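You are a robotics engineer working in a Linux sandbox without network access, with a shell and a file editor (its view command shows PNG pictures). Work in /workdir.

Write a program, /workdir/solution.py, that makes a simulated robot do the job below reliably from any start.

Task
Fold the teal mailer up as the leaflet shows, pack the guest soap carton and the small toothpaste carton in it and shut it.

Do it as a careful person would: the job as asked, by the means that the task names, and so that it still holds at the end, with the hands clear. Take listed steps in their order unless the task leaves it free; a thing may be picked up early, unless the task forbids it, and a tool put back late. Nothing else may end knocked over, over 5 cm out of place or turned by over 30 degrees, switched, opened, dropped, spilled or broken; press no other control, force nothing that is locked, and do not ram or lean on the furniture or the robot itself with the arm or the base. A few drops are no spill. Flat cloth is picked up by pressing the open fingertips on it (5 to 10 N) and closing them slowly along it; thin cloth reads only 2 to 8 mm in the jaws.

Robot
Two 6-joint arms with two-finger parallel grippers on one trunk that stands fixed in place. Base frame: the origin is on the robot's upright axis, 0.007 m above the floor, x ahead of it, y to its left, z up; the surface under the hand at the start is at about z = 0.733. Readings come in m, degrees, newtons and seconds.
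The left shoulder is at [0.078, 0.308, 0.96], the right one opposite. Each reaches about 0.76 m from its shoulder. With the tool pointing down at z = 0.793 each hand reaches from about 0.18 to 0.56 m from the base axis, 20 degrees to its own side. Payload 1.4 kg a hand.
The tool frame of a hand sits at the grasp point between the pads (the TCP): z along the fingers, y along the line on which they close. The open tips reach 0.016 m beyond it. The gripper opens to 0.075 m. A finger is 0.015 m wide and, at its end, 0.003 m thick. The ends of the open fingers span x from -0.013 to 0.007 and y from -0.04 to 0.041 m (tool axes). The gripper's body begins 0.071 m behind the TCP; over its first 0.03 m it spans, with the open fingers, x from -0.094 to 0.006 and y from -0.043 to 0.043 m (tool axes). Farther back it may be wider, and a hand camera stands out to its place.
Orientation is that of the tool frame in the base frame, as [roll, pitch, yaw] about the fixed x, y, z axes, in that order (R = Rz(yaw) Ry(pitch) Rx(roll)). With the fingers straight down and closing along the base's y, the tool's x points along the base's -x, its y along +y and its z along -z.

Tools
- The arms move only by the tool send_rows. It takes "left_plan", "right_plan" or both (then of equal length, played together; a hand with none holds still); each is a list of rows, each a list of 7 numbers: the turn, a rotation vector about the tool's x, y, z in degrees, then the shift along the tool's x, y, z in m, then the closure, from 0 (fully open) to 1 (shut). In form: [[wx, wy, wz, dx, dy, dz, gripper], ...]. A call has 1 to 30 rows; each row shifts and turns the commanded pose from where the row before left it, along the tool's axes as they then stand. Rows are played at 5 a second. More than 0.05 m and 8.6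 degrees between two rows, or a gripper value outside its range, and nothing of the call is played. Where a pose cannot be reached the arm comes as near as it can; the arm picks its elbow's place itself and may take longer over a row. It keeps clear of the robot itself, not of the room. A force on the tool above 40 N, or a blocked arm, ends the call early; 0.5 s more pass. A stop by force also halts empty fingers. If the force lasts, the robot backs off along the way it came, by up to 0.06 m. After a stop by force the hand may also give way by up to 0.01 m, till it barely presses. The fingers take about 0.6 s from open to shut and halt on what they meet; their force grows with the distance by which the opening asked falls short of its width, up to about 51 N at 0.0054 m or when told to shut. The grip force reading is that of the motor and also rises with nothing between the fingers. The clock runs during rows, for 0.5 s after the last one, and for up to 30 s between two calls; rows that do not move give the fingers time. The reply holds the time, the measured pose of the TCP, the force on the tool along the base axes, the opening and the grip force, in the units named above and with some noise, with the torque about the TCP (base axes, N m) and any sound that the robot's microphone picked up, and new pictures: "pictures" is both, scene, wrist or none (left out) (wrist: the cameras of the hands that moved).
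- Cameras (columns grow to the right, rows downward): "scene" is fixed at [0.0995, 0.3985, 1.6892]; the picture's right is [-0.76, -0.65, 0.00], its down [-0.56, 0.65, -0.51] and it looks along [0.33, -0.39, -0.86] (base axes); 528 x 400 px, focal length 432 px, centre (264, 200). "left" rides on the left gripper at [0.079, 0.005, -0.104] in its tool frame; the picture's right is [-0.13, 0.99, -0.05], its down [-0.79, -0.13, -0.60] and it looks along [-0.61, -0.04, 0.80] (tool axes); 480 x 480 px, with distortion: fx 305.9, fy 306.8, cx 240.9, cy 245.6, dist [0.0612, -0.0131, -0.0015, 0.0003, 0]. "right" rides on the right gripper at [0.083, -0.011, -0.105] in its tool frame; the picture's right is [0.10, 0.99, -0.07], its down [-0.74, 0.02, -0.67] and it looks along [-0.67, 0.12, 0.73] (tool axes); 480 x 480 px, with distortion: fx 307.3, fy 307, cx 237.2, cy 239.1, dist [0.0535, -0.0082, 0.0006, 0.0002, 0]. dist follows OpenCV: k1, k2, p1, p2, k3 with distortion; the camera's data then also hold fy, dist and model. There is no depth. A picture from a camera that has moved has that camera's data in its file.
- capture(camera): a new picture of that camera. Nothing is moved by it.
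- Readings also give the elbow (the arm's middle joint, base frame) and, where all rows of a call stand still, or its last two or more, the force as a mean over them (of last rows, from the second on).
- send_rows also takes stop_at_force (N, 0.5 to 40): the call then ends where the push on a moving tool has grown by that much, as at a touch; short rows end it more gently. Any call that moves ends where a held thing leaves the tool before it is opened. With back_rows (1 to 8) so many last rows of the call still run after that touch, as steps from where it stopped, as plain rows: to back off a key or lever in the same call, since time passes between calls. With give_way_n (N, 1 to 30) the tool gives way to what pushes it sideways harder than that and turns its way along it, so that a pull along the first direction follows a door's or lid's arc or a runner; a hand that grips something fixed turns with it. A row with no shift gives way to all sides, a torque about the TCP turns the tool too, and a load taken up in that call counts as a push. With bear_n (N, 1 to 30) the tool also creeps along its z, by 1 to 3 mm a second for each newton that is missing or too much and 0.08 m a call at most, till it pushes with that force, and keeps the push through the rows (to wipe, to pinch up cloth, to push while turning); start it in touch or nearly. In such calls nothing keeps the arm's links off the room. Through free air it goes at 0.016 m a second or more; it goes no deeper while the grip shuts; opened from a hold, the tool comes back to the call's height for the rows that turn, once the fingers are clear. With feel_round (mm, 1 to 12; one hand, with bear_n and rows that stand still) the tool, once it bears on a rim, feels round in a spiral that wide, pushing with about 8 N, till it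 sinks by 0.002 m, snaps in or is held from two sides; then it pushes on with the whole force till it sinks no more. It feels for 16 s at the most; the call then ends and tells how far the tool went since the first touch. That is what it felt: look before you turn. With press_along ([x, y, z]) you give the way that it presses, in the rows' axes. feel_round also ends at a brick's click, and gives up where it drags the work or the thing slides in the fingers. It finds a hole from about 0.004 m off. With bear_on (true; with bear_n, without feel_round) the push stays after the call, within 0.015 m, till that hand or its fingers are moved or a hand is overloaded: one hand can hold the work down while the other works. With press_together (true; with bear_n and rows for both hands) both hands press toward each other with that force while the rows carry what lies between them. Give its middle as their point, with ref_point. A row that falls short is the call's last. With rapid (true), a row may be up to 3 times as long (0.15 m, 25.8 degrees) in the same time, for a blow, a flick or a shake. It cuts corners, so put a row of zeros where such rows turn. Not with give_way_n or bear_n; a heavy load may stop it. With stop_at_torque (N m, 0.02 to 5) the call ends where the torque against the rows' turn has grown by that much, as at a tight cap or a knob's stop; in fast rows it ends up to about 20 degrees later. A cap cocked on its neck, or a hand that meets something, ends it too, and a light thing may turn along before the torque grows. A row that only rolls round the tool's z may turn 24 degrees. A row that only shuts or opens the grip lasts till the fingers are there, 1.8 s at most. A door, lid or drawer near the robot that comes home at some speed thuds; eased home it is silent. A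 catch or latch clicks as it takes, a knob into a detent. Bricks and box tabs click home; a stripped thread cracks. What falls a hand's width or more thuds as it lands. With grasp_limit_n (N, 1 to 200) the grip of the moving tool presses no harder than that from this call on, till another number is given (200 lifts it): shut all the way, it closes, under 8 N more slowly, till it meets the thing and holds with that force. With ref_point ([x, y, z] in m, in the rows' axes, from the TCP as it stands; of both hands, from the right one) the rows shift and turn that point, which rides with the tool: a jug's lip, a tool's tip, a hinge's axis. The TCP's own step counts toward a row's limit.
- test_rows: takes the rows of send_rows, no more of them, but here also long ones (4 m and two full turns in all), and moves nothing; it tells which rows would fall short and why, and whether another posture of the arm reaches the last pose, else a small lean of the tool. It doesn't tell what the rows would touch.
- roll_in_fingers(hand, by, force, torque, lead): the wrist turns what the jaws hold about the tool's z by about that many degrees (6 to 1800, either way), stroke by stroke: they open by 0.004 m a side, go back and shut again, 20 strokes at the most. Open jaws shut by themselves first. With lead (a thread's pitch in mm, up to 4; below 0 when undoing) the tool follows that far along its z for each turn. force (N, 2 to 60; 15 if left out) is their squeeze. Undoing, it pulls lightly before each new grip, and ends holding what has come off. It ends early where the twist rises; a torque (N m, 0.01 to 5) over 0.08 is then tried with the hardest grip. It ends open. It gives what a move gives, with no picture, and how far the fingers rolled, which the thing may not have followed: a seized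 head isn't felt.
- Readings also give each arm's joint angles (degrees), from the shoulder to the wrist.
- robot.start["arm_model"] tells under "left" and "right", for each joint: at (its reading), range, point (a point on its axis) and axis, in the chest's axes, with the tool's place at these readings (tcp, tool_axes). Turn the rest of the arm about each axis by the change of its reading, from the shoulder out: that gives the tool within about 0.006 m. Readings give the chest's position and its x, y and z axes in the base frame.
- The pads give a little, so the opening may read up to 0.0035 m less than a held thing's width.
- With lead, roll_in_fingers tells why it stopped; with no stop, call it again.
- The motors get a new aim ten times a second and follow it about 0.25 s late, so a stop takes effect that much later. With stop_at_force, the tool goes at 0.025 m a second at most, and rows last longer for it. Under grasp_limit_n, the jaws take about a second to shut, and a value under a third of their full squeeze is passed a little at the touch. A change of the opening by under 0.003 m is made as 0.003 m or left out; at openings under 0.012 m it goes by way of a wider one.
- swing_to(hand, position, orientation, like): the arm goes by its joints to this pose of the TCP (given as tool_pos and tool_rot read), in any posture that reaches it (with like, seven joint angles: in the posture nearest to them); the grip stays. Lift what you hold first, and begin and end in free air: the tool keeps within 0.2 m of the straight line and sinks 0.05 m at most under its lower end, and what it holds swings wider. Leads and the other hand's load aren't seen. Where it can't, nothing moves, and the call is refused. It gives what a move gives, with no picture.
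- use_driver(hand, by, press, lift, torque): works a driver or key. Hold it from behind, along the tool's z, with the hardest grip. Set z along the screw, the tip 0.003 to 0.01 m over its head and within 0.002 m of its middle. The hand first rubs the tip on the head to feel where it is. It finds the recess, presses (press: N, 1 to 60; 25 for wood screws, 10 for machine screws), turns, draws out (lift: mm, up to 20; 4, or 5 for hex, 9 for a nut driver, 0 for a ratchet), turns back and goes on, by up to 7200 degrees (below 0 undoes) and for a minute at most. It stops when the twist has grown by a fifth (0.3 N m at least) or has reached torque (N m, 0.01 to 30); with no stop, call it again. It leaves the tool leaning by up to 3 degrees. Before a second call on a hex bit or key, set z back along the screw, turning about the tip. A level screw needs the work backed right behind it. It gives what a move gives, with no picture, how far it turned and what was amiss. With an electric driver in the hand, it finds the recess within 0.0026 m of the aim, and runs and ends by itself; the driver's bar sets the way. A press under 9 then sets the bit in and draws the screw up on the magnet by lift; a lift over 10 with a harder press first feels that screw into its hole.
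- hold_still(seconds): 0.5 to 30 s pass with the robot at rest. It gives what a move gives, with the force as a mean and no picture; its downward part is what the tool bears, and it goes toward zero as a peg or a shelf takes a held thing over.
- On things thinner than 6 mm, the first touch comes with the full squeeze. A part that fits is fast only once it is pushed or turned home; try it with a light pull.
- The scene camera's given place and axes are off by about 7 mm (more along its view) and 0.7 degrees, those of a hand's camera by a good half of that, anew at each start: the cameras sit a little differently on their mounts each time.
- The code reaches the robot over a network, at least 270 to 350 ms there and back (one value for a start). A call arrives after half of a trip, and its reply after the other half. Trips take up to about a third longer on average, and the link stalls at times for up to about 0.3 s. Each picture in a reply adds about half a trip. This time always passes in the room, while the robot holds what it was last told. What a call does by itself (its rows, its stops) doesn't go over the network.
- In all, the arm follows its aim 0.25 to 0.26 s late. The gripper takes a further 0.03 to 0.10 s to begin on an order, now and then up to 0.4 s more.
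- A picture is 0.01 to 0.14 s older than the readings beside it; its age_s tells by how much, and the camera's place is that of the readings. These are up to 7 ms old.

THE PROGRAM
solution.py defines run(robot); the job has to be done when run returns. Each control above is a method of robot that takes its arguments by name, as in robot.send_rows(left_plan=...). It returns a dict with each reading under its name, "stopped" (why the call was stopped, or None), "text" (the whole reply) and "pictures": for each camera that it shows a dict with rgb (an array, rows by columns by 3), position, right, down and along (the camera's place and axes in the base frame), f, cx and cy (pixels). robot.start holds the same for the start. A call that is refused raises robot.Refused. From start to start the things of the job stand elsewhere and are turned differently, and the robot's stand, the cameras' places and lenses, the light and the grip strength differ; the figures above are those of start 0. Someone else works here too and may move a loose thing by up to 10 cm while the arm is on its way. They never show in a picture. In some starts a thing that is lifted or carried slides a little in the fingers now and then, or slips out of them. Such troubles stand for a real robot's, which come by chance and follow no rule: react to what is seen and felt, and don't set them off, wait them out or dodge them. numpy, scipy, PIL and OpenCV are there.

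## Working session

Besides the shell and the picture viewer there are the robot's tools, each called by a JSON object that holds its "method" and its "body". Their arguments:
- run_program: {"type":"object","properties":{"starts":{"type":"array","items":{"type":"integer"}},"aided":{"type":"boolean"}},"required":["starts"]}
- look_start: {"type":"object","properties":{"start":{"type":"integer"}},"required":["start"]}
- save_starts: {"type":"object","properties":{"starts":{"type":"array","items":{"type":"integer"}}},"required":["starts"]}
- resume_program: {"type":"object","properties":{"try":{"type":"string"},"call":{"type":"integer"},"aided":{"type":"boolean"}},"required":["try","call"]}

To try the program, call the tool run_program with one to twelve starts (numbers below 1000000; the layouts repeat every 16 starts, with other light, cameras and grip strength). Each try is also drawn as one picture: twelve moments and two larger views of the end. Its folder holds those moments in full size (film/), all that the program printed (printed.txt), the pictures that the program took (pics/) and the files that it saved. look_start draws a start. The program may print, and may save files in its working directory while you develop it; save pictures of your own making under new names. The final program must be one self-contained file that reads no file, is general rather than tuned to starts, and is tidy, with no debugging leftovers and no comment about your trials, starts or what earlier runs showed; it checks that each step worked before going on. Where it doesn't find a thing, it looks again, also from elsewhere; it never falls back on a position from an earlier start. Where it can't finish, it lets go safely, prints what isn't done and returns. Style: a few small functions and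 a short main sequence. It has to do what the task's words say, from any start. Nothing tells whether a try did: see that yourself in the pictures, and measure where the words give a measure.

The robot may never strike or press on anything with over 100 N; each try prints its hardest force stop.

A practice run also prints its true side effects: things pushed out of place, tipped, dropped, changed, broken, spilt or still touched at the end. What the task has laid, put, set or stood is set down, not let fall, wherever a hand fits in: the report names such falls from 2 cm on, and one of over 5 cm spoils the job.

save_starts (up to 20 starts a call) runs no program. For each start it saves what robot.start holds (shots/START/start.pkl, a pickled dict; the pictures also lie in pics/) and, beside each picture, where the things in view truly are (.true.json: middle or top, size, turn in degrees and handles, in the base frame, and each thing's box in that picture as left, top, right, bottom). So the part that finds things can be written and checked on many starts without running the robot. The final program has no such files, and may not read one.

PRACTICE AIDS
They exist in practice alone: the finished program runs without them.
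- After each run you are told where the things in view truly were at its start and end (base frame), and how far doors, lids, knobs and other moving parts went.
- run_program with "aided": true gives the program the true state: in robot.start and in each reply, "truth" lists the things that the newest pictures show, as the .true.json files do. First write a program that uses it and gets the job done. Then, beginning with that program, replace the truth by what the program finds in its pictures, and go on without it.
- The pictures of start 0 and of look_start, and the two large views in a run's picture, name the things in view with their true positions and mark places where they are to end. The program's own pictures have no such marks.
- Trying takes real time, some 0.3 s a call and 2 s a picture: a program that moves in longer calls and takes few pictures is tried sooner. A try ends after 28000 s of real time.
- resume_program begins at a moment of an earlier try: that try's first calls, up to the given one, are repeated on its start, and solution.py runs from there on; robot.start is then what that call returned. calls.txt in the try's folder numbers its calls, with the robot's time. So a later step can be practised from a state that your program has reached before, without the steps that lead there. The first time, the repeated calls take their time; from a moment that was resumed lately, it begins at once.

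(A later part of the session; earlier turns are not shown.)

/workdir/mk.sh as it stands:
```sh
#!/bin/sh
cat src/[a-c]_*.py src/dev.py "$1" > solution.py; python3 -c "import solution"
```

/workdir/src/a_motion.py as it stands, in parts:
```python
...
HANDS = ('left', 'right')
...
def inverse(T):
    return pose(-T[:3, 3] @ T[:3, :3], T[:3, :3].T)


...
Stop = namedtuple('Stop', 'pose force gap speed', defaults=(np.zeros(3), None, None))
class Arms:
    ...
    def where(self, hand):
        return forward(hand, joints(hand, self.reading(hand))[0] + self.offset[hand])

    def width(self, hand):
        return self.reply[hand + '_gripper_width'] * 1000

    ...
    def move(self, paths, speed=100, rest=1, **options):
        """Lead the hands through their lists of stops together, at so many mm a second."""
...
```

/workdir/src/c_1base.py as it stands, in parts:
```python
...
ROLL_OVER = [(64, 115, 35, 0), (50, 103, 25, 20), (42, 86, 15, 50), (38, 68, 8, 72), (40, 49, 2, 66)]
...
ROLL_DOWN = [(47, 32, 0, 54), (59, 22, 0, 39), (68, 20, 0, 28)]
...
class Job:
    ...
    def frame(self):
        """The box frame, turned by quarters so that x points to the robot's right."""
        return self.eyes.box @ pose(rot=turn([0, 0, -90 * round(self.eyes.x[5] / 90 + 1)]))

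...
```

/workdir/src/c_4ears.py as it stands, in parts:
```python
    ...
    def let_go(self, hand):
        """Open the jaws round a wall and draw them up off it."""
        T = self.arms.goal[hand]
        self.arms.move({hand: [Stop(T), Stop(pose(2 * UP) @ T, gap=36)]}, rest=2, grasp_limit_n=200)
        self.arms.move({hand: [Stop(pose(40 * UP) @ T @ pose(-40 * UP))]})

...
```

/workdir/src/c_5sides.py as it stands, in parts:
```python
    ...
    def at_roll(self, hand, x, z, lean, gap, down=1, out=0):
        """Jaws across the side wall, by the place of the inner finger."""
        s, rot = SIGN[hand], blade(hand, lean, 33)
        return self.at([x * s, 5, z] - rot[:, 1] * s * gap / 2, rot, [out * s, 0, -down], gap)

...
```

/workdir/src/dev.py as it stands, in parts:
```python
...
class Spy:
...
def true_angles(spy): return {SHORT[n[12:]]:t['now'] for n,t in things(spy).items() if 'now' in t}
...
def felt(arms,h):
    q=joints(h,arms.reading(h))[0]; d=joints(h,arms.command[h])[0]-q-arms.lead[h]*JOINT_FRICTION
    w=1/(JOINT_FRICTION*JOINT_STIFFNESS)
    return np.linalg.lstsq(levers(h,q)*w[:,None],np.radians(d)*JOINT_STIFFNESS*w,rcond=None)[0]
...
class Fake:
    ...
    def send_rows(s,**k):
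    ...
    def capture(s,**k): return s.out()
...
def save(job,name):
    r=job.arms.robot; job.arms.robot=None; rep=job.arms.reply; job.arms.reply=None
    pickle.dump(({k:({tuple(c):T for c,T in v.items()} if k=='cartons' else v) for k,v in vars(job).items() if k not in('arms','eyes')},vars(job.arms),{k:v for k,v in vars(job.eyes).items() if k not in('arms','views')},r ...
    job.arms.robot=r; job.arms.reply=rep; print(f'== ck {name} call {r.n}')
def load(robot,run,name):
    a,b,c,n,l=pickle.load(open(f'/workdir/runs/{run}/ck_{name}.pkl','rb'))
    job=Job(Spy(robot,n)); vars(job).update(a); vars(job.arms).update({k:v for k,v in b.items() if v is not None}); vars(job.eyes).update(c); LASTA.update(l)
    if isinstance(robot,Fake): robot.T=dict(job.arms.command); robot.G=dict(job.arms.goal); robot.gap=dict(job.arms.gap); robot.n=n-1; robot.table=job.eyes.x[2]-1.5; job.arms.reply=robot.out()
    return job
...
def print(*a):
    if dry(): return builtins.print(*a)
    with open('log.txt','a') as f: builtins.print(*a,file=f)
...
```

```bash
cd /workdir && cat src/c_2cartons.py src/c_3walls.py src/c_6lid.py
```

```text
    # ------------------------------------------------------------ the cartons

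    def scan(self):
        """Look over both ends of the bench for the cartons and for bare table."""
        maps = []
        for out, outward in (220, 0), (260, 80), (350, 60), (390, 0):
            self.stand_back(*HANDS, out=out, outward=outward, gap=0)
            maps += [TableMap(self.eyes, hand) for hand in HANDS]
        self.bare = bench_top(maps, self.eyes.x[:3])
        self.cartons = {carton: find_carton(maps, carton) for carton in (SOAP, TOOTHPASTE)}

    def grip_for(self, hand, spot):
        """The most upright grip across a carton that the arm reaches, and a pose near it that has the carton in view."""
        grips = []
        for heading, lean, tilt in product((0, 180), (0, 15, 30, 40), (0, 10, -10, 20, -20)):
            grip = spot @ pose(7 * UP, turn([tilt, 0, 0]) @ aim(heading, lean))
            watch = pose(55 * UP - 50 * cos(heading) * spot[:3, 0]) @ grip
            room = min(joints(hand, T)[1] for T in (grip, watch, pose(90 * UP) @ grip))
            if room > 4 and apply(watch, CAMERA)[0] > BODY_FRONT:
                grips.append((lean + 2 * abs(tilt) + abs(joints(hand, grip)[0][5]) / 8, grip, watch))
        if not grips:
            raise Trouble('a carton is out of reach')
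        return min(grips, key=lambda found: found[0])[1:]

    def pick(self, carton):
        """Take a carton in the jaws of the nearer hand, and tell which that is."""
        arms = self.arms
        for _ in range(8):
            if self.cartons[carton] is None:
                self.scan()
                continue
            spot = self.cartons[carton]
            hand = HANDS[int(spot[1, 3] < 0)]
            watch = self.grip_for(hand, spot)[1]
            arms.move({hand: [Stop(watch, gap=FULL_OPEN)]}, speed=150, rest=3)
            seen = self.cartons[carton] = find_carton([TableMap(self.eyes, hand)], carton)
            if seen is None or np.linalg.norm((seen - spot)[:3, 3]) > 15 or abs(seen[:3, 0] @ spot[:3, 1]) > sin(16):
                continue
            grip = self.grip_for(hand, seen)[0]
            arms.move({hand: [Stop(pose(30 * UP) @ grip), Stop(grip, speed=60)]}, rest=2)
            arms.squeeze(hand, GENTLE_GRIP)
            if self.holds(hand, carton):
                return hand
            arms.move({hand: [Stop(grip, gap=FULL_OPEN)]}, rest=3, grasp_limit_n=200)
            arms.move({hand: [Stop(pose(50 * UP) @ grip)]})
        raise Trouble(f'the {carton.name} cannot be picked up')

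    def holds(self, hand, carton):
        return abs(self.arms.width(hand) - carton.width) < 9

    def set_down(self, hand, carton, path, play):
        """Carry a carton along a path and let it go at the end. Tells whether it was still in the jaws."""
        arms = self.arms
        for T in path:
            arms.move({hand: [Stop(T)]}, speed=40 if T is path[-1] else 100)
            if not self.holds(hand, carton):
                self.cartons[carton] = None
                break
        arms.move({hand: [Stop(T, gap=min(arms.width(hand) + play, FULL_OPEN))]}, rest=3, grasp_limit_n=200)
        arms.move({hand: [Stop(path[-2])]}, speed=60)
        return self.cartons[carton] is not None

    def in_the_way(self, points):
        """Where a carton would be hit by the blank or by the hands."""
        x, y = points[..., 0], points[..., 1]
        return (np.hypot(x - self.ahead, y) < 310) | (abs(y) < 405) & (x < 555)

    def make_room(self):
        """Set the cartons aside where they lie in the way."""
        self.scan()
        for carton in 3 * (SOAP, TOOTHPASTE):
            if self.cartons[carton] is not None and not self.in_the_way(self.cartons[carton][:3, 3]):
                continue
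            hand = self.pick(carton)
            grip, level = self.arms.goal[hand], self.cartons[carton][2, 3]
            allowed = ~self.in_the_way(GRID) & (flat_distance(GRID, shoulder(hand)) < 520)
            spot = free_spot(self.bare, allowed, [self.ahead + 60, -400 * SIGN[hand], level])
            end = pose(spot + 6 * UP, BENCH @ fork(hand, lean_of(grip)))
            halfway = pose((grip + end)[:3, 3] / 2 + 15 * UP, aim(0, lean_of(grip)))
            halfway[0, 3] = min(halfway[0, 3], 500)
            if self.set_down(hand, carton, [pose(14 * UP) @ grip, halfway, pose(15 * UP) @ end, end], 30):
                self.cartons[carton] = pose(spot, BENCH)
                self.bare &= flat_distance(GRID, spot) > 60
            self.arms.move({hand: [Stop(pose(50 * UP) @ end)]})
            self.stand_back(hand)

    def pack(self, carton):
        """Lay the soap along the back wall, or the toothpaste along the front wall."""
        arms = self.arms
        for _ in range(4):
            self.stand_back(*HANDS)
            hand = self.pick(carton)
            grip, s = arms.goal[hand], SIGN[hand]
            lean = lean_of(grip)
            y, tilt = (51 - arms.width(hand) / 2, 22) if carton is SOAP else (-22, 3)
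            arms.move({hand: [Stop(pose(14 * UP) @ grip), self.at([320 * s, 0, 22], aim(90 + 30 * s, lean)),
                              self.at([200 * s, -15, 26], fork(hand, lean, 12))]}, rest=2)
            self.eyes.loosen(3, 1.5)
            self.see('scene', hand)
            low = 9 + sin(tilt) * carton.width / 2
            path = [self.frame @ pose([x, y - 1.6 * tilt, low + 75], fork(hand, lean, max(tilt, 12))) for x in (180 * s, 0)]
            if self.set_down(hand, carton, [*path, self.frame @ pose([0, y, low], fork(hand, lean, tilt))], 7):
                arms.move({hand: [Stop(path[0])]}, speed=150)
                return
        raise Trouble(f'the {carton.name} keeps slipping out')

    # ------------------------------------------------------------ the front and back walls

    def drag(self, spots, target, angle):
        """Press on the flat blank at spots round its middle, and slide that to the target while it turns."""
        arms, eyes, middle = self.arms, self.eyes, apply(self.eyes.box, BLANK_MIDDLE)

        def stop(hand, t, height, force=0, speed=None):
            point, ahead = (middle + u * (target - middle) + turn([0, 0, (u - .6) * angle]) @ spots[hand] for u in (t, t + .01))
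            rot = BENCH @ blade(hand, 20, max(point[0] - 470, 0) / 5)
            return Stop(pose(point + height * UP, rot), force * (unit(ahead - point) / 2 - UP), 0, speed)

        arms.move({h: [stop(h, 0, 60), stop(h, 0, 15), stop(h, 0, -1, 0, 40),
                       *(stop(h, t, -1, 6, 60) for t in np.linspace(0, 1.2, 6)), stop(h, 1.2, -1), stop(h, 1.2, 90)]
                   for h in spots}, speed=150, rest=2)
        eyes.x[:3] = target - turn([0, 0, angle]) @ (middle - eyes.x[:3])
        eyes.x[5] += angle
        eyes.search(120, 44)
        eyes.look('scene', *HANDS)

    def lay_out(self):
        """Bring the blank before the robot, its front toward the right hand and its lid toward the left."""
        eyes = self.eyes
        for _ in range(8):
            middle, angle = apply(eyes.box, BLANK_MIDDLE), -eyes.x[5]
            target = np.array([self.ahead, 10, middle[2]])
            if np.linalg.norm(target - middle) > 90:
                nearer = HANDS[int(middle[1] < 0)]
                self.stand_back(OTHER[nearer])
                self.drag({nearer: np.zeros(3)}, target, 0)
            elif np.linalg.norm(target - middle) > 20 or abs(angle) > 12:
                self.drag({h: [0, -105 * SIGN[h], 0] for h in HANDS}, target, np.clip(1.2 * angle, -58, 58))
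            else:
                return
        raise Trouble('the blank does not slide into place')

    def finger(self, hand, point, lean=50, force=0, speed=None):
        """Shut jaws on the line along which the walls are pushed."""
        return self.at(np.add(point, [0, WALL_LINE, 0]), blade(hand, lean), -force * UP, 0, speed)

    def pry(self):
        """Hold the back wall down, lift the front edge by friction and get a finger under it. Tells whether it is."""
        arms, eyes, hinge = self.arms, self.eyes, np.array([-56.6, 0, 0])

        def pad(point, lean, force=(0, 0, 0), speed=None):
            rot = blade('right', lean)
            return self.at(point + 20 * rot[:, 1] + [0, WALL_LINE, 0], rot, force, 40, speed)

        arms.move({'left': self.press([-72, WALL_LINE, 0], blade('left', 35), 14), 'right': [pad([126, 0, 25], 10)]})
        eyes.loosen(3, 1)
        self.see('right', 'scene')
        arms.move({'right': [pad([124, 0, -4], 10, speed=20), pad([118, 0, -4], 10, arc(-4, 0), 15),
                             *(pad(hinge + arc(172, a), 10 - a / 2, arc(-4, a) + UP * min(a / 16, .5), 6 if a < 5 else 35)
                               for a in (1, 4, 10, 18, 26, 34, 42))]}, rest=5)
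        arms.move({'right': [pad([125, 0, 150], 0)]}, speed=60)
        arms.move({'right': [self.finger('right', [150, 0, 60], speed=100), self.finger('right', [135, 0, 1]),
                             self.finger('right', [113, 0, 1]),
                             *(self.finger('right', hinge + arc(166 - a / 3.7, a)) for a in (8, 20, 35, 50, 60))]}, speed=50, rest=6)
        lifted = eyes.guess(eyes.box @ about(PANELS['back'].hinge, turn([-55, 0, 0])), {'back': 55})
        under = eyes.rather(lifted, eyes.poses, 'scene', *HANDS)
        arms.move({'right': [self.finger('right', hinge + arc(160, 30)), self.finger('right', [100, 0, 22])]})
        arms.move({'left': [self.finger('left', spot, 35) for spot in ([-72, 0, 0], [-72, 0, 45], [-18, 0, 50])]})
        return under

    def fold_walls(self):
        """Push the front wall and then the back wall far over, so that they spring back to upright."""
        arms, eyes, hinge = self.arms, self.eyes, np.array([-56.6, -WALL_LINE, 0])
        for _ in range(4):
            self.lay_out()
            if self.pry():
                break
            self.view()
        else:
            raise Trouble('the blank cannot be lifted off the table')
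        arms.move({'left': self.press([-18, WALL_LINE, 0], blade('left', 35), 18)}, speed=40)
        rot = blade('right', 50)
        self.fold('right', 'front', [(20, [WALL_LINE, -105, 0], rot), (140, [WALL_LINE, -103, 0], rot)], 2.5)
        arms.move({'right': [self.finger('right', [22, 0, 16], 51, 6), self.finger('right', [26, 0, 5], 53, 10)]}, speed=40)
        arms.move({'left': [self.finger('left', [-18, 0, 0], 35), self.finger('left', [-18, 0, 60], 25),
                            *(self.finger('left', hinge + [x, 0, z], lean) for x, z, lean in ((-93, 150, 25), (-253, 150, 30), (-253, 40, 45))),
                            *(self.finger('left', hinge + arc(r, 180 - a), 45) for a, r in ((12, 222), (35, 215), (55, 190), (75, 130), (80, 56)))]},
                  speed=150)
        rot = blade('left', 45)
        self.fold('left', 'back', [(80, [0, 110, 0], rot), (148, [0, 108, 0], rot)], 2.5)
        arms.robot.hold_still(seconds=2)
        arms.move({'left': [self.finger('left', hinge + [x, 0, 60]) for x in (-3, -73)]}, speed=60)
        arms.move({'right': [self.finger('right', spot) for spot in ([26, 0, 8], [40, 0, 45], [130, 0, 60])]}, speed=60, rest=5)
        eyes.expect('front', 86, 6)
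        eyes.expect('back', 80, 6)
        for name in NAMES:
            if 'ear' in name or name in ('lid', 'flap'):
                eyes.expect(name, *((-5, 6) if 'ear' in name else (0, 2)))
        eyes.loosen(5, 1)
        self.view()

    def carry(self, hand, ahead, heading):
        """Take the mailer by its front wall and slide it to the middle of the bench, turned to the heading."""
        arms, eyes = self.arms, self.eyes

        def stop(box, height, gap):
            return Stop(box @ pose([35 * SIGN[hand], -57, height], aim(90, 0, 90)), gap=gap)

        arms.move({hand: [stop(eyes.box, 100, 50)]}, speed=150, rest=2)
        self.see(hand)
        start = eyes.box
        eyes.x[[0, 1, 5]] = ahead, 0, heading
        arms.move({hand: [stop(start, 38, 50)]})
        arms.squeeze(hand, 15)
        arms.move({hand: [stop(blend(start, eyes.box, t), 38, 0) for t in (.25, .5, .75, 1)]}, speed=60)
        arms.move({hand: [stop(eyes.box, 38, 30)]}, rest=2)
        arms.move({hand: [stop(eyes.box, 100, 30)]}, grasp_limit_n=200)
        eyes.loosen(3, 3)
        self.view()

    def face_robot(self):
        self.carry('right', self.ahead + 10, -62)
        self.carry('left', TRAY_AHEAD, -90)

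    # ------------------------------------------------------------ the lid

    def at_lid(self, hand, out, ahead, gap):
        """A hand that points across at the upright lid, its jaws' middle so far ahead of it."""
        lid = self.eyes.panel('lid') @ pose([0, 170, 0], turn([-90, 0, 0]))
        return Stop(lid @ pose([out * SIGN[hand], -ahead, 0], fork(hand, 72)), gap=gap)

    def hold_lid(self, hand):
        self.arms.move({hand: [self.at_lid(hand, 165, 60, 60), self.at_lid(hand, 165, 0, 60)]}, speed=150, rest=2)
        self.arms.move({hand: [self.at_lid(hand, 66, 0, 60), self.at_lid(hand, 66, 0, 0)]}, rest=5)

    def at_flap(self, angle):
        """A frame on the flap's crease: like the box's, but for the flap's turn."""
        return self.eyes.panel('lid') @ pose(PANELS['flap'].hinge, turn([angle - 90, 0, 0]))

    def break_flap(self, hand):
        """Take the flap in the jaws and roll it over the crease's first stiffness."""
        def stop(angle, out, gap):
            return Stop(self.at_flap(angle) @ pose([out * SIGN[hand], 0, 26], fork(hand, 80)), gap=gap)

        self.arms.move({hand: [self.at([170 * SIGN[hand], -10, 190], fork(hand, 60), gap=50), stop(0, 130, 50)]}, speed=150)
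        self.arms.move({hand: [stop(0, 52, 50), stop(0, 52, 0)]}, rest=5)
        self.arms.move({hand: [stop(angle, 52, 0) for angle in (18, 36, 54, 72)]}, rest=5)
        self.arms.move({hand: [stop(58, 52, 0), stop(42, 52, 0), stop(42, 52, 30), stop(42, 105, 30)]})

    def fold_flap(self, hand):
        """Push the flap down with one finger, and squeeze it on the lid; it springs back to a right angle."""
        def stop(angle, radius, gap, force=0, out=10):
            flap, lid = self.at_flap(angle), self.at_flap(0)[:3, :3]
            middle = apply(flap, [out * SIGN[hand], 3, radius]) + lid[:, 1] * gap / 2
            return Stop(pose(middle, lid @ fork(hand, 50 - angle / 12)), -force * self.at_flap(angle - 15)[:3, 1], gap)

        self.arms.move({hand: [stop(25, 58, 62, out=95), stop(25, 46, 62)]})
        self.arms.move({hand: [stop(45, 41, 62, 1), stop(65, 41, 62, 3), stop(85, 41, 62, 3), stop(105, 41, 62, 3),
                               stop(122, 41, 54, 2), stop(133, 41, 42, 2)]}, speed=30, rest=8)
        self.arms.move({hand: [stop(100, 43, 62), stop(60, 50, 62), stop(45, 55, 62, out=150)]}, speed=60)
        self.eyes.expect('flap', 76, 5)

    def fold_wing(self, hand):
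        """Push the wing round with one finger, and squeeze it flat on the lid; it springs back to over a right angle."""
        path = (160, 0, 0), (160, -25, 0), (122, -20, 0), (121, 8, 0), (110, 24, 4), (94, 20, 36), (78, 4, 70), (64, 2, 62), (54, 2, 40)
        for spot in path:
            self.arms.move({hand: [self.at_lid(hand, *spot)]}, speed=50)
        self.arms.move({hand: [self.at_lid(hand, 50, 2, 0)]}, rest=12)
        self.eyes.expect('wing' + SIDE[hand], 175, 3)

    def break_lid(self):
        """Roll the lid forward with both hands, which hold the wings; then let the wings go."""
        for angle in 15, 30, 45, 58, 45, 31:
            self.eyes.expect('lid', angle, 5)
            self.arms.move({h: [self.at_lid(h, 50, 2, 0)] for h in HANDS}, rest=12 * (angle > 50))
        self.arms.move({h: [self.at_lid(h, 52, 8, 44), self.at_lid(h, 70, 12, 60), self.at_lid(h, 120, 12, 60)] for h in HANDS}, speed=50)
        for side in '+-':
            self.eyes.expect('wing' + side, 102, 5)

    def tuck(self):
        """Lower the lid with one finger of the open jaws, while the other leads the flap in behind the front wall."""
        arms, eyes = self.arms, self.eyes

        def stop(lid, flap, radius, force, away=0):
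            eyes.expect('lid', lid, 4)
            front = apply(inverse(self.frame) @ self.at_flap(flap), [5, 2, radius])
            span = apply(inverse(self.frame) @ eyes.panel('lid'), [5, 182, -2]) - front
            rot = fork('right', 46 - lid / 6, max(np.degrees(np.arctan(span[2] / span[1])), -8))
            gap = min(np.linalg.norm(span), FULL_OPEN)
            return self.at(front - rot[:, 1] * gap / 2 + away * UP, rot, force, gap)

        hold = self.press([-86, -25, 64], blade('left', 58, 20), 14)
        lid, flap = eyes.angle('lid'), eyes.angle('flap')
        arms.move({'left': hold, 'right': [self.at([130, -10, 185], fork('right', 40), gap=72), stop(lid, flap, 45, 0 * UP, 25)]})
        for key in ((lid, flap, 45, [0, 0, -1]), (30, 84, 45, [0, 2, -2]), (37, 99, 45, [0, 2, -2]), (45, 114, 45, [0, 2, -2]), (55, 114, 45, [0, 1.5, -2]),
                    (64, 113, 40, [0, 1.5, -3]), (71, 108, 30, [0, 1, -4]), (77, 70, 24, [0, 0, -4])):
            arms.move({'right': [stop(*key)]}, speed=30, rest=2)
        arms.move({'left': [hold[1], hold[0], self.at([-190, -60, 120], aim(35, 35), gap=60)]})
        arms.move({'right': [stop(83, 30, 20, -4 * UP)]}, speed=30, rest=10)
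        arms.move({'right': [stop(82, 5, 26, 0 * UP), stop(82, 5, 26, 0 * UP, 50)]}, speed=40)

    def press_lid(self):
        spot, rot = np.array([0, -35, 66]), blade('right', 30)
        self.arms.move({'right': [self.at(spot + 60 * UP, rot, gap=0), *self.press(spot, rot, 10)]}, speed=60, rest=25)
        self.arms.move({'right': [self.at(spot, rot), self.at(spot + 45 * UP, rot)]}, speed=30)

    def fold_lid(self):
        self.view()
        self.hold_lid('left')
        self.break_flap('right')
        self.fold_flap('right')
        self.fold_wing('right')
        self.arms.move({'left': [self.at_lid('left', 66, 0, 40), self.at_lid('left', 160, 0, 40)]})
        self.fold_wing('left')
        self.break_lid()
        self.view()

    def shut_lid(self):
        self.tuck()
        self.press_lid()
        self.eyes.expect('flap', 90, 0)
        self.eyes.expect('lid', 88, 5)
        self.view()
```

```bash
cd /workdir && ls runs | tail -20; ls runs/067_start1; cat runs/067_start1/trace.txt; cat runs/067_start1/printed.txt | tail -60
```

```text
055_start12
056_start12
057_start12
058_start12
059_start12
061_start12
062_start12
062_start13
063_start13
064_start0
064_start1
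064_start2
064_start3
064_start4
064_start5
064_start6
064_start7
065_start1
066_start5
067_start1
0212_left.jpg
0212_right.jpg
0219_right.jpg
0245_right.jpg
calls.txt
ck_rolled.pkl
ck_up.pkl
film
film.png
log.txt
look0212.pkl
look0219.pkl
look0245.pkl
pics
printed.txt
solution.py
trace.txt
209 hold_side l-89,-5,98 F-0,-0,1 w51 X=428 Z=741 back=63 bearL=91 bearR=88 fearL=93 fearR=92 front=91 px=469 py=-401 pz=751 sx=471 sy=461 syaw=180 sz=750 yaw=-90
210 hold_side l-89,-5,97 F-0,-0,1 w51
213 hold_side l-91,35,38 F0,-0,-0 w2 back=60
214 hold_side l-90,17,24 F0,1,-11 w2 back=88
215 let_go r44,-56,19 F-1,0,-2 w36 front=87
216 let_go r59,-55,95 F-0,-0,-1 w36
217 raise_side r204,-5,108 F-2,1,-1 w0
218 raise_side r259,-6,49 F-2,1,-1 w0
220 raise_side l-93,19,25 F0,1,-3 w2 X=431 Y=3 Z=752 bearL=89 outerL=7 tilt=7
221 raise_side r216,-6,3 F-2,1,-2 w0
222 raise_side l-89,17,22 F0,1,-10 w2 r207,-10,17 F-0,0,1 w0 Z=742 innerR=5 outerL=1 outerR=10 tilt=0 topR=5
223 fold r195,-8,50 F-0,1,1 w0 Z=744 back=90 innerR=8 outerR=21 tilt=2 topR=9
224 fold r176,-7,77 F-1,1,0 w0 outerR=36
225 fold r150,-7,99 F-1,1,0 w0 outerR=53
226 fold r118,-6,111 F-0,1,1 w0 Z=742 outerR=71 topR=8
227 fold r84,-2,116 F0,0,1 w0 back=88 innerR=6 outerR=90 tilt=0 topR=7
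228 roll_side r69,-2,109 F-1,1,-1 w0 bearR=90 innerR=13 outerR=90 topR=19
229 roll_side r60,-2,94 F0,1,-1 w20 X=427 Y=5 bearL=92 topR=44 yaw=-92
230 roll_side r62,1,79 F2,0,0 w50 topR=66
231 roll_side r70,2,61 F1,-0,1 w72 outerR=87 topR=90
232 roll_side r69,2,48 F1,-0,-0 w66 innerR=35 topR=87
233 roll_side r67,6,32 F1,-1,1 w54 fearR=89 innerR=38 outerR=88 topR=98
234 roll_side r74,7,24 F1,-1,1 w39 innerR=52 outerR=90 topR=99
235 roll_side r76,7,22 F1,-1,1 w28 innerR=60
236 roll_side r83,7,24 F2,-1,1 w11 innerR=108 topR=70
237 roll_side l-91,19,22 F-0,-1,-8 w2 r81,7,23 F1,-0,-1 w11
238 roll_side r85,8,22 F3,0,-3 w11
239 roll_side r86,8,18 F3,1,-7 w12
240 roll_side r87,8,13 F4,0,-7 w12
241 roll_side r82,9,14 F0,1,-4 w11
242 let_go r85,7,12 F-0,1,-3 w36
243 let_go r88,-16,83 F0,0,-1 w36
246 press_tabs r87,-15,73 F-3,1,-2 w0
247 press_tabs r87,-16,69 F-4,1,-18 w0
248 press_tabs r88,-18,67 F-3,-0,-24 w0
249 press_tabs r86,-9,105 F-4,1,-3 w0
```

```bash
cd /workdir && grep -E "roll_side|squeeze|let_go|press_tabs" runs/065_start1/trace.txt | head -40; echo; for s in 1 2 4 5 6 7; do echo == $s; grep -B2 -A3 -E "roll_side.* w(5|6|7|8|9|10)( |$)" runs/064_start$s/trace.txt | cut -c1-170| head -14; done
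```

```text
215 let_go r44,-56,19 F-1,0,-2 w36 front=87
216 let_go r59,-55,95 F-0,-0,-1 w36
228 roll_side r69,-3,110 F-2,2,-2 w0 bearR=90 innerR=13 topR=20
229 roll_side r60,-2,94 F0,1,-1 w20 X=427 Y=4 bearL=92 topR=45 yaw=-92
230 roll_side r61,2,80 F1,1,-1 w50 topR=65
231 roll_side r70,2,62 F2,-0,1 w72 innerR=11 outerR=87 topR=90
232 roll_side r68,2,49 F1,0,-1 w66 innerR=35 topR=86
233 roll_side r68,5,32 F1,-1,1 w54 fearR=89 innerR=39 outerR=88 topR=98
234 roll_side r75,6,21 F1,-1,0 w39 innerR=54 outerR=90 topR=99
235 roll_side r78,7,15 F1,-1,1 w28 innerR=80 topR=86
236 roll_side l-90,19,23 F-0,-1,-9 w2 r77,5,14 F1,-1,0 w28
237 roll_side r85,8,15 F1,-2,3 w8 X=429 innerR=112 topR=68
238 roll_side r85,6,13 F1,-3,-3 w8
239 roll_side r85,5,10 F-1,2,-15 w8
240 let_go r90,8,11 F-0,1,-2 w36 innerR=102 topR=71
241 let_go r89,-16,78 F-0,-0,-0 w36 bearR=88 innerR=64 outerR=53 topR=52
247 roll_side r107,-1,78 F0,-1,2 w75
248 roll_side r108,-2,35 F0,-1,2 w75 outerR=50
249 roll_side r66,2,41 F-1,-1,0 w75 outerR=81
250 roll_side r66,-1,49 F-1,-0,0 w75
251 roll_side r76,1,50 F-0,-1,2 w58 innerR=118 topR=4
252 roll_side r76,1,47 F-2,2,-5 w58
253 roll_side r76,3,45 F-2,5,-10 w57 fearR=91 innerR=120
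254 roll_side r76,4,43 F-4,9,-18 w57 bearL=90 fearR=89 innerR=122 topR=1
255 roll_side r77,7,43 F-5,10,-21 w57 X=431 yaw=-90
256 roll_side r77,8,44 F-4,9,-19 w57
257 roll_side r78,6,43 F-4,8,-25 w57
258 roll_side r79,4,36 F-6,12,-35 w57 innerR=119 topR=3
259 let_go r77,9,44 F-5,12,-24 w57 innerR=121 topR=1
260 let_go r85,-11,70 F2,-4,7 w57 X=417 Y=-8 Z=753 back=90 bearL=94 innerR=120 outerL=6 outerR=78 tilt=7 topR=-1 yaw=-95
263 press_tabs r120,36,59 F-6,-8,5 w57 X=440 Y=-24 Z=745 bearL=74 fearR=86 innerR=124 outerL=2 outerR=47 tilt=2 topR=-11 wingL=-5 yaw=-77
264 press_tabs r125,34,43 F-7,-6,-8 w56 Y=-22 Z=741 bearL=72 outerL=1 outerR=43 tilt=0 topR=-1
265 press_tabs r126,34,41 F-8,-4,-16 w56 fearR=88
266 press_tabs r121,35,74 F-4,-9,7 w56 X=438 Y=-28 Z=751 bearL=75 innerR=125 outerL=6 outerR=47 tilt=6 topR=-14
270 roll_side r107,-1,79 F-0,-0,1 w75 X=419 topR=10
271 roll_side r114,-1,37 F-2,0,-2 w75 X=420 Y=-4 Z=741 innerR=98 outerL=1 outerR=22 tilt=0 topR=34
272 roll_side r72,3,42 F-2,-1,-1 w75 bearR=105 fearR=104 innerR=106 outerR=29 topR=42
273 roll_side r64,3,54 F-1,-1,-1 w75 bearR=102 fearR=102 front=86 innerR=104 outerR=31 topR=35
274 roll_side r72,3,54 F0,-1,1 w53 Y=-2
275 roll_side r73,3,40 F0,-0,1 w53 bearR=100 fearR=100 innerR=114 outerR=28 topR=38

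== 1
235 roll_side r72,-1,24 F-0,2,-6 w28 innerR=64 outerR=90 topR=96
236 roll_side l-89,20,23 F-0,-1,-9 w2 r73,-2,22 F0,1,-5 w27
237 roll_side r81,7,24 F1,-1,-1 w9 X=423 Y=8 bearL=95 innerR=110 topR=70 wingR=-3 yaw=-95
238 let_go r89,-4,19 F-0,-0,-1 w36
239 let_go r86,-26,90 F0,-0,1 w36
245 press_tabs r88,-16,70 F-3,1,-1 w0
== 2
242 roll_side r73,-7,19 F1,0,-1 w40 innerR=52
243 roll_side r77,-7,14 F0,1,-2 w28 innerR=63
244 roll_side r85,-6,16 F0,0,-0 w9 Y=10 innerR=108 outerR=90 topR=73
245 let_go r86,-6,16 F0,-0,1 w36 innerR=102 topR=77
246 let_go r86,-29,89 F0,0,0 w36
248 press_tabs r87,-14,68 F-0,-0,0 w0 innerR=100 topR=79
--
274 roll_side l-78,-8,16 F-0,-0,-1 w36 fearL=92 innerL=54
275 roll_side l-82,-10,8 F-0,-1,1 w28 bearL=89 fearL=89 innerL=79 topL=85
276 roll_side l-82,-10,9 F-0,-0,0 w28 r92,15,20 F0,-0,-8 w9
277 roll_side l-90,-9,10 F0,-0,1 w8 innerL=112 topL=68
278 let_go l-86,-8,15 F-1,-0,2 w36 innerL=93
279 let_go l-87,-25,92 F-0,-0,-1 w36 innerL=61 outerL=51 topL=55
== 4
259 roll_side r71,-3,20 F1,0,-1 w39 innerR=52
260 roll_side r74,-3,19 F0,2,-5 w27 fearR=92 innerR=61
261 roll_side r82,-1,20 F1,-0,-0 w9 fearR=90 innerR=107 topR=73
262 let_go r89,-8,16 F0,-0,1 w36 innerR=101 topR=78
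263 let_go r86,-25,91 F0,0,-1 w36
265 press_tabs r87,-14,68 F-1,1,-0 w0 innerR=99 topR=80
--
291 roll_side l-76,-6,16 F-1,-1,2 w39 innerL=51
292 roll_side l-83,-7,8 F-1,-1,3 w28 fearL=89 innerL=78 topL=87
293 roll_side l-79,-9,10 F-0,-0,-0 w28 r89,18,23 F1,-1,-7 w9 innerL=76
294 roll_side l-89,-8,11 F-0,-1,3 w8 innerL=107 topL=73
295 let_go l-92,-12,12 F-0,-0,2 w36 innerL=101 topL=78
296 let_go l-88,-27,90 F0,0,-0 w36
298 press_tabs l-88,-15,70 F2,1,-1 w0 innerL=98 topL=81
== 5
244 roll_side r71,-2,22 F1,-1,-1 w39 X=418 Y=-1 fearR=90 innerR=79 topR=75 wingR=-6
245 roll_side r74,-3,16 F1,-0,-1 w29 innerR=91 topR=73
246 roll_side r85,6,16 F1,-5,7 w9 X=423 Y=-11 bearL=94 innerR=111 outerR=90 topR=70 wingR=-2 yaw=-100
247 let_go r87,-1,19 F1,-2,3 w36 innerR=102 topR=65
248 let_go r88,-25,91 F-0,-0,-0 w36 bearR=85 innerR=61 outerR=52 topR=42
254 press_tabs r89,-14,70 F-3,1,-1 w0 innerR=68 outerR=50 topR=47
== 6
255 roll_side r74,-6,18 F1,-1,0 w39 fearR=92 innerR=50
256 roll_side r81,-7,10 F1,-1,2 w28 Y=-1 fearR=89 innerR=78 outerR=89 topR=87
257 roll_side r87,-4,11 F1,-2,4 w9 X=423 innerR=109 topR=71
258 let_go r91,-9,11 F0,-1,3 w36
259 let_go r85,-25,91 F-0,0,-2 w36
261 press_tabs r87,-14,70 F-1,0,-1 w0
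== 7
231 roll_side r73,-5,20 F1,-1,0 w39 innerR=61
232 roll_side r77,-5,15 F1,0,-2 w26 innerR=73
233 roll_side r83,-4,13 F1,-1,2 w9 innerR=107 outerR=90 topR=74
234 let_go r88,-8,15 F0,0,1 w36 innerR=105
235 let_go r85,-26,92 F0,0,-1 w36
236 see topR=75
--
263 roll_side l-77,-5,21 F-0,1,-2 w38 innerL=50 outerL=90
264 roll_side l-81,-4,18 F0,2,-4 w28 innerL=60
265 roll_side l-88,-3,19 F0,1,-3 w8 innerL=109 topL=72
266 let_go l-89,-4,19 F0,1,-1 w36 innerL=102 topL=77
267 let_go l-84,-25,90 F-0,1,-1 w36
269 press_tabs l-86,-13,69 F0,0,1 w0 innerL=101 topL=78
```

```bash
cd /workdir && cat >> src/dev.py <<'EOF'
def fine(job,tag,h='right'):
    a=job.arms; A=true_angles(a.robot); S=h[0].upper(); T=inverse(job.frame)@a.where(h)
    builtins.print(a.robot.n,tag,T[:3,3].round(1),'F',felt(a,h)@job.frame[:3,:3],f"w{a.width(h):.1f} g{a.reply[h+'_finger_force']:.0f}",*[f"{k}={A.get(k+S,np.nan):.1f}" for k in('outer','top','inner')],'clicks',a.clicks)
EOF
cat > e27.py <<'EOF'
def main(robot):
    job=load(robot,'067_start1','up'); hand='right'; arms=job.arms
    for spot in ROLL_OVER+ROLL_DOWN: arms.move({hand:[job.at_roll(hand,*spot)]},speed=40)
    save(job,'down'); fine(job,'down')
    arms.move({hand:[job.at_roll(hand,88,16,0,0,0)]},rest=5); fine(job,'squeeze')
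    robot.capture(camera='left'); robot.capture(camera='right'); job.arms.robot.n+=2
    for f in 6,3,1:
        arms.move({hand:[job.at_roll(hand,88,16,0,0,0)]},rest=5,grasp_limit_n=f); fine(job,f'limit{f}')
    T=arms.goal[hand]
    for g in 9,:
        arms.move({hand:[Stop(T,gap=g)]},rest=5,grasp_limit_n=200); fine(job,f'gap{g}')
    arms.move({hand:[Stop(T,gap=0)]},rest=5); fine(job,f'gap0')
    arms.move({hand:[Stop(T,gap=10)]},rest=5); fine(job,f'gap10')
    arms.move({hand:[Stop(T,gap=0)]},rest=5); fine(job,f'gap0')
    arms.move({hand:[Stop(T,gap=11)]},rest=5); fine(job,f'gap11')
    job.let_go(hand); fine(job,'free')
EOF
./mk.sh e27.py
```

```text
(no output)
```

{"method": "resume_program", "body": {"try": "067_start1", "call": 227, "aided": true}}

```text
start 1: the program ran to its end; ended at 476 s after 21 calls; force stops 0; side effects: gift box left back ear is still touched; gift box lid is still touched; picture: runs/068_start1/film.png
truly, at the start (base frame, m): teal mailer middle [0.503, 0.091, 0.741], turned -8.0 degrees; guest soap carton middle [0.384, 0.393, 0.75], turned 153.0 degrees; teal mailer inside top [0.504, 0.095, 0.743], turned -8.0 degrees; small toothpaste carton middle [0.527, -0.141, 0.751], turned 20.0 degrees; teal mailer left lid wing middle [0.425, 0.28, 0.741], turned to 0.0 degrees (shut 90.0, open 0.0); teal mailer tuck flap middle [0.541, 0.346, 0.741], turned to -0.0 degrees (shut 90.0, open 0.0); teal mailer left back ear middle [0.402, 0.194, 0.741], turned to 0.0 degrees (shut 90.0, open 0.0); teal mailer lid middle [0.529, 0.264, 0.741], turned to -0.0 degrees (shut 90.0, open 0.0)
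truly, at the end (base frame, m): teal mailer middle [0.429, 0.004, 0.742], turned -91.0 degrees; guest soap carton middle [0.471, 0.461, 0.75], turned 180.0 degrees; small toothpaste carton middle [0.469, -0.401, 0.751], turned 0.0 degrees; teal mailer left back ear middle [0.464, 0.093, 0.773], turned to 91.3 degrees (shut 90.0, open 0.0); teal mailer right wall top middle [0.428, -0.086, 0.805], turned to 80.5 degrees (shut 90.0, open 0.0); teal mailer left front ear middle [0.399, 0.093, 0.773], turned to 92.9 degrees (shut 90.0, open 0.0); teal mailer left outer wall middle [0.432, 0.129, 0.742], turned to 0.7 degrees (shut 90.0, open 0.0); teal mailer right front ear middle [0.395, -0.085, 0.773], turned to 89.5 degrees (shut 90.0, open 0.0); teal mailer right inner wall middle [0.428, -0.082, 0.775], turned to 98.8 degrees (shut 90.0, open 0.0); teal mailer right outer wall middle [0.428, -0.089, 0.773], turned to 89.6 degrees (shut 90.0, open 0.0); teal mailer left wall top middle [0.433, 0.164, 0.742], turned to 0.0 degrees (shut 90.0, open 0.0); teal mailer right lid wing middle [0.489, -0.103, 0.86], turned to 0.3 degrees (shut 90.0, open 0.0); teal mailer left lid wing middle [0.494, 0.108, 0.86], turned to -0.0 degrees (shut 90.0, open 0.0); teal mailer back wall middle [0.487, 0.003, 0.773], turned to 88.0 degrees (shut 90.0, open 0.0); teal mailer left inner wall middle [0.433, 0.198, 0.743], turned to 0.0 degrees (shut 90.0, open 0.0); teal mailer front wall middle [0.372, 0.005, 0.773], turned to 87.9 degrees (shut 90.0, open 0.0)
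truly, parts that move: teal mailer left lid wing turns from 90 (shut) to 0 (open) degrees: 0 at the start, 0 to 0 on the way, -0 at the end; teal mailer tuck flap turns from 90 (shut) to 0 (open) degrees: -0 at the start, -0 to -0 on the way, -0 at the end; teal mailer left back ear turns from 90 (shut) to 0 (open) degrees: 0 at the start, 0 to 92.2 on the way, 91.3 at the end; teal mailer lid turns from 90 (shut) to 0 (open) degrees: -0 at the start, -1 to -0 on the way, -1 at the end; teal mailer right front ear turns from 90 (shut) to 0 (open) degrees: 91.8 at the start, 89.4 to 91.8 on the way, 89.5 at the end; teal mailer front wall turns from 90 (shut) to 0 (open) degrees: 91.2 at the start, 86.9 to 91.2 on the way, 87.9 at the end; teal mailer right outer wall turns from 90 (shut) to 0 (open) degrees: 0.3 at the start, 0.3 to 90.4 on the way, 89.6 at the end; teal mailer left wall top turns from 90 (shut) to 0 (open) degrees: -0 at the start, -0 to -0 on the way, 0 at the end
235 down [75.6  6.  21.4] F [ 1.3 -0.6  0.3] w28.2 g2 outer=90.2 top=98.9 inner=60.3 clicks 0
236 squeeze [84.2  8.1 20.8] F [ 0.6  0.4 -0.6] w8.4 g58 outer=90.0 top=73.2 inner=107.0 clicks 0
239 limit6 [84.4  8.2 20.6] F [ 0.7  0.2 -0.4] w9.3 g10 outer=89.8 top=75.7 inner=104.5 clicks 0
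240 limit3 [84.4  8.2 20.4] F [ 0.7 -0.  -0.2] w9.3 g7 outer=89.7 top=77.6 inner=102.7 clicks 0
241 limit1 [84.3  8.2 20.4] F [ 0.7 -0.1 -0. ] w9.3 g6 outer=89.7 top=78.3 inner=102.0 clicks 0
242 gap9 [84.2  8.3 20.4] F [ 0.8 -0.2  0.1] w8.7 g58 outer=90.0 top=78.1 inner=102.3 clicks 0
243 gap0 [84.2  8.3 20.4] F [ 0.8 -0.2  0.1] w8.7 g58 outer=90.0 top=78.1 inner=102.3 clicks 0
244 gap10 [85.8  4.9 14.3] F [ 1.7 -2.   4.1] w9.6 g2 outer=89.7 top=80.2 inner=100.1 clicks 2
245 gap0 [85.7  5.  14.3] F [ 1.6 -1.9  4.1] w8.7 g54 outer=90.0 top=80.0 inner=100.4 clicks 2
246 gap11 [85.9  5.1 14.2] F [ 1.6 -2.   4.1] w10.9 g1 outer=89.7 top=80.4 inner=99.5 clicks 2
248 free [ 87.5 -17.   90. ] F [ 0.1 -0.3  0.3] w35.7 g0 outer=89.6 top=80.5 inner=98.8 clicks 2
```

```bash
cd /workdir && grep -A14 "def roll_side" runs/065_start1/solution.py; sed -n 235,241p runs/065_start1/calls.txt | cut -c1-200; cat runs/068_start1/log.txt
```

```text
    def roll_side(self, hand, path):
        """Roll the side wall over the ears with one finger, the other backing it; then draw the tabs into the slots."""
        arms = self.arms
        for spot in path:
            arms.move({hand: [self.at_roll(hand, *spot)]}, speed=40)
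        arms.move({hand: [self.at_roll(hand, 88, 17, 0, 0)]}, speed=15, rest=7)
        arms.move({hand: [self.at_roll(hand, 88, 17, 0, 0, 8)]})
        arms.move({hand: [self.at_roll(hand, 89, 4, 0, 0, 12)]}, speed=15, rest=8, grasp_limit_n=6)
        self.let_go(hand)

    def has_sprung(self, hand):
        """Whether the side wall has sprung back open."""
        eyes = self.eyes
        for name, angle in ('outer', 90), ('top', 81), ('inner', 99), ('front ear', 90), ('back ear', 90):
            eyes.expect(name + SIDE[hand], angle, 0)
235 453.2 s send_rows
236 454.6 s send_rows
237 457.4 s send_rows
238 459.0 s send_rows
239 462.5 s send_rows
240 464.8 s send_rows
241 466.7 s send_rows
== ck down call 235
   [244] TEXT ['heard: click, click']
```

```bash
cd /workdir && cat > e28.py <<'EOF'
def main(robot):
    spy=Spy(robot); s=robot.start
    h=max(HANDS,key=lambda h:-abs(s[h+'_gripper_width']-.008)); S=h[0].upper()
    if abs(s['left_gripper_width']-s['right_gripper_width'])<.002: h='left'; S='L'
    spy.capture(camera='scene')
    def go(tag,gap,n,**k):
        r=spy.send_rows(**{h+'_plan':[[0]*6+[1-gap/75]]*n},pictures='none',**k); A=true_angles(spy)
        builtins.print(tag,f"w{r[h+'_gripper_width']*1000:.1f} g{r[h+'_finger_force']:.0f}",*[f"{k}={A.get(k+S,np.nan):.1f}" for k in('outer','top','inner')],A.get('back'),r['text'].count('click'),r['stopped'])
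    go('now',0,1)
    go('lim1',0,5,grasp_limit_n=1)
    go('lim1',0,10)
    go('gap10',10,5)
    go('gap10',10,10)
    go('gap30',30,10,grasp_limit_n=200)
EOF
./mk.sh e28.py
```

```text
(no output)
```

{"method": "resume_program", "body": {"try": "065_start1", "call": 237, "aided": true}}

```text
start 1: the program ran to its end; ended at 472 s after 7 calls; force stops 0; side effects: gift box left back ear is still touched; gift box lid is still touched; picture: runs/069_start1/film.png
truly, at the start (base frame, m): teal mailer middle [0.503, 0.091, 0.741], turned -8.0 degrees; guest soap carton middle [0.384, 0.393, 0.75], turned 153.0 degrees; teal mailer inside top [0.504, 0.095, 0.743], turned -8.0 degrees; small toothpaste carton middle [0.527, -0.141, 0.751], turned 20.0 degrees; teal mailer left lid wing middle [0.425, 0.28, 0.741], turned to 0.0 degrees (shut 90.0, open 0.0); teal mailer tuck flap middle [0.541, 0.346, 0.741], turned to -0.0 degrees (shut 90.0, open 0.0); teal mailer left back ear middle [0.402, 0.194, 0.741], turned to 0.0 degrees (shut 90.0, open 0.0); teal mailer lid middle [0.529, 0.264, 0.741], turned to -0.0 degrees (shut 90.0, open 0.0)
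truly, at the end (base frame, m): teal mailer middle [0.428, 0.005, 0.742], turned -92.0 degrees; guest soap carton middle [0.471, 0.461, 0.75], turned 180.0 degrees; teal mailer inside top [0.432, 0.005, 0.743], turned -92.0 degrees; small toothpaste carton middle [0.469, -0.401, 0.751], turned 0.0 degrees; teal mailer right outer wall middle [0.425, -0.089, 0.773], turned to 89.9 degrees (shut 90.0, open 0.0); teal mailer right inner wall middle [0.425, -0.081, 0.776], turned to 109.2 degrees (shut 90.0, open 0.0); teal mailer left back ear middle [0.464, 0.093, 0.772], turned to 91.6 degrees (shut 90.0, open 0.0); teal mailer right front ear middle [0.392, -0.084, 0.773], turned to 89.5 degrees (shut 90.0, open 0.0); teal mailer right back ear middle [0.457, -0.086, 0.772], turned to 89.5 degrees (shut 90.0, open 0.0); teal mailer left front ear middle [0.398, 0.095, 0.773], turned to 92.9 degrees (shut 90.0, open 0.0); teal mailer right wall top middle [0.425, -0.085, 0.806], turned to 69.4 degrees (shut 90.0, open 0.0); teal mailer left outer wall middle [0.433, 0.13, 0.742], turned to 0.7 degrees (shut 90.0, open 0.0); teal mailer left wall top middle [0.434, 0.164, 0.742], turned to 0.0 degrees (shut 90.0, open 0.0); teal mailer left lid wing middle [0.493, 0.108, 0.86], turned to -0.0 degrees (shut 90.0, open 0.0); teal mailer back wall middle [0.486, 0.003, 0.773], turned to 88.7 degrees (shut 90.0, open 0.0); teal mailer front wall middle [0.37, 0.007, 0.773], turned to 86.5 degrees (shut 90.0, open 0.0)
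truly, parts that move: teal mailer left lid wing turns from 90 (shut) to 0 (open) degrees: 0 at the start, 0 to 0 on the way, -0 at the end; teal mailer tuck flap turns from 90 (shut) to 0 (open) degrees: -0 at the start, -0 to -0 on the way, -0 at the end; teal mailer left back ear turns from 90 (shut) to 0 (open) degrees: 0 at the start, 0 to 92.1 on the way, 91.6 at the end; teal mailer lid turns from 90 (shut) to 0 (open) degrees: -0 at the start, -1.2 to -0 on the way, -1.2 at the end; teal mailer right front ear turns from 90 (shut) to 0 (open) degrees: 91.8 at the start, 89.3 to 92.1 on the way, 89.5 at the end; teal mailer front wall turns from 90 (shut) to 0 (open) degrees: 91.2 at the start, 86.5 to 91.2 on the way, 86.5 at the end; teal mailer right outer wall turns from 90 (shut) to 0 (open) degrees: 0.3 at the start, 0.2 to 90.4 on the way, 89.9 at the end; teal mailer left wall top turns from 90 (shut) to 0 (open) degrees: -0 at the start, -0 to -0 on the way, 0 at the end
now w8.4 g40 outer=90.1 top=68.1 inner=112.0 88.7 0 None
lim1 w8.4 g40 outer=90.1 top=68.1 inner=112.0 88.7 0 None
lim1 w8.4 g40 outer=90.1 top=68.1 inner=112.0 88.7 0 None
gap10 w12.7 g1 outer=89.9 top=69.3 inner=109.4 88.7 0 None
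gap10 w12.7 g1 outer=89.9 top=69.3 inner=109.4 88.7 0 None
gap30 w29.5 g0 outer=89.9 top=69.4 inner=109.2 88.7 0 None
```

```bash
cd /workdir && python3 - <<'EOF'
s=open('e28.py').read()
s=s[:s.index("    go('now'")]+'''    go('now',0,1)
    go('lim20',0,5,grasp_limit_n=20)
    go('lim6',0,6,grasp_limit_n=6)
    go('lim3',0,6,grasp_limit_n=3)
    go('gap4',4,6)
    go('gap0',0,6)
    go('lim200',0,6,grasp_limit_n=200)
    go('lim6',0,6,grasp_limit_n=6)
    go('gap13',13,5,grasp_limit_n=200)
    go('gap8',8,6)
    go('gap8',8,10)
    go('gap13',13,5)
    go('gap0',0,6)
    go('lim6',0,6,grasp_limit_n=6)
    go('lim2',0,10,grasp_limit_n=2)
    go('gap30',30,10,grasp_limit_n=200)
'''
open('e28.py','w').write(s)
EOF
./mk.sh e28.py
```

```text
(no output)
```

{"method": "resume_program", "body": {"try": "065_start1", "call": 237, "aided": true}}

```text
start 1: the program ran to its end; ended at 492 s after 17 calls; force stops 0; side effects: gift box left back ear is still touched; gift box right inner is still touched; gift box lid is still touched; picture: runs/070_start1/film.png
truly, at the start (base frame, m): teal mailer middle [0.503, 0.091, 0.741], turned -8.0 degrees; guest soap carton middle [0.384, 0.393, 0.75], turned 153.0 degrees; teal mailer inside top [0.504, 0.095, 0.743], turned -8.0 degrees; small toothpaste carton middle [0.527, -0.141, 0.751], turned 20.0 degrees; teal mailer left lid wing middle [0.425, 0.28, 0.741], turned to 0.0 degrees (shut 90.0, open 0.0); teal mailer tuck flap middle [0.541, 0.346, 0.741], turned to -0.0 degrees (shut 90.0, open 0.0); teal mailer left back ear middle [0.402, 0.194, 0.741], turned to 0.0 degrees (shut 90.0, open 0.0); teal mailer lid middle [0.529, 0.264, 0.741], turned to -0.0 degrees (shut 90.0, open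 0.0)
truly, at the end (base frame, m): teal mailer middle [0.429, 0.004, 0.742], turned -92.0 degrees; guest soap carton middle [0.471, 0.461, 0.75], turned 180.0 degrees; small toothpaste carton middle [0.469, -0.401, 0.751], turned 0.0 degrees; teal mailer right outer wall middle [0.426, -0.09, 0.774], turned to 89.3 degrees (shut 90.0, open 0.0); teal mailer right inner wall middle [0.426, -0.078, 0.777], turned to 100.5 degrees (shut 90.0, open 0.0); teal mailer left back ear middle [0.463, 0.092, 0.772], turned to 91.1 degrees (shut 90.0, open 0.0); teal mailer right front ear middle [0.392, -0.085, 0.774], turned to 89.5 degrees (shut 90.0, open 0.0); teal mailer right wall top middle [0.426, -0.087, 0.806], turned to 70.2 degrees (shut 90.0, open 0.0); teal mailer left front ear middle [0.398, 0.094, 0.773], turned to 92.9 degrees (shut 90.0, open 0.0); teal mailer left outer wall middle [0.433, 0.129, 0.742], turned to 0.6 degrees (shut 90.0, open 0.0); teal mailer left wall top middle [0.434, 0.164, 0.742], turned to 0.0 degrees (shut 90.0, open 0.0); teal mailer left lid wing middle [0.493, 0.107, 0.86], turned to -0.0 degrees (shut 90.0, open 0.0); teal mailer back wall middle [0.486, 0.002, 0.773], turned to 88.8 degrees (shut 90.0, open 0.0); teal mailer front wall middle [0.37, 0.006, 0.773], turned to 86.5 degrees (shut 90.0, open 0.0); teal mailer left inner wall middle [0.435, 0.198, 0.742], turned to 0.0 degrees (shut 90.0, open 0.0); teal mailer right lid wing middle [0.486, -0.103, 0.86], turned to 0.3 degrees (shut 90.0, open 0.0)
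truly, parts that move: teal mailer left lid wing turns from 90 (shut) to 0 (open) degrees: 0 at the start, 0 to 0 on the way, -0 at the end; teal mailer tuck flap turns from 90 (shut) to 0 (open) degrees: -0 at the start, -0 to -0 on the way, -0 at the end; teal mailer left back ear turns from 90 (shut) to 0 (open) degrees: 0 at the start, 0 to 91.5 on the way, 91.1 at the end; teal mailer lid turns from 90 (shut) to 0 (open) degrees: -0 at the start, -0 to -0 on the way, -0 at the end; teal mailer right outer wall turns from 90 (shut) to 0 (open) degrees: 90.1 at the start, 89.3 to 90.1 on the way, 89.3 at the end; teal mailer right inner wall turns from 90 (shut) to 0 (open) degrees: 112 at the start, 100.5 to 112 on the way, 100.5 at the end; teal mailer right back ear turns from 90 (shut) to 0 (open) degrees: 89.6 at the start, 89.5 to 89.6 on the way, 89.5 at the end; teal mailer right front ear turns from 90 (shut) to 0 (open) degrees: 89.6 at the start, 89.5 to 89.6 on the way, 89.5 at the end
now w8.4 g40 outer=90.1 top=68.1 inner=112.0 88.7 0 None
lim20 w8.4 g40 outer=90.1 top=68.1 inner=112.0 88.7 0 None
lim6 w8.4 g40 outer=90.1 top=68.1 inner=112.0 88.7 0 None
lim3 w8.4 g40 outer=90.1 top=68.1 inner=112.0 88.7 0 None
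gap4 w8.4 g40 outer=90.1 top=68.1 inner=112.0 88.7 0 None
gap0 w8.4 g39 outer=90.1 top=68.1 inner=112.0 88.7 0 None
lim200 w8.4 g40 outer=90.1 top=68.1 inner=112.0 88.7 0 None
lim6 w8.4 g40 outer=90.1 top=68.1 inner=112.0 88.7 0 None
gap13 w12.7 g1 outer=89.9 top=69.3 inner=109.4 88.7 0 None
gap8 w9.0 g11 outer=90.0 top=69.7 inner=110.3 88.7 0 None
gap8 w9.0 g11 outer=90.0 top=69.7 inner=110.3 88.7 0 None
gap13 w13.3 g1 outer=89.9 top=69.3 inner=109.5 88.7 0 None
gap0 w8.4 g58 outer=90.0 top=69.6 inner=110.5 88.8 0 None
lim6 w9.0 g9 outer=90.0 top=69.6 inner=110.4 88.8 0 None
lim2 w9.3 g6 outer=90.0 top=69.7 inner=110.4 88.8 0 None
gap30 w30.4 g1 outer=89.3 top=70.2 inner=100.5 88.8 0 None
```

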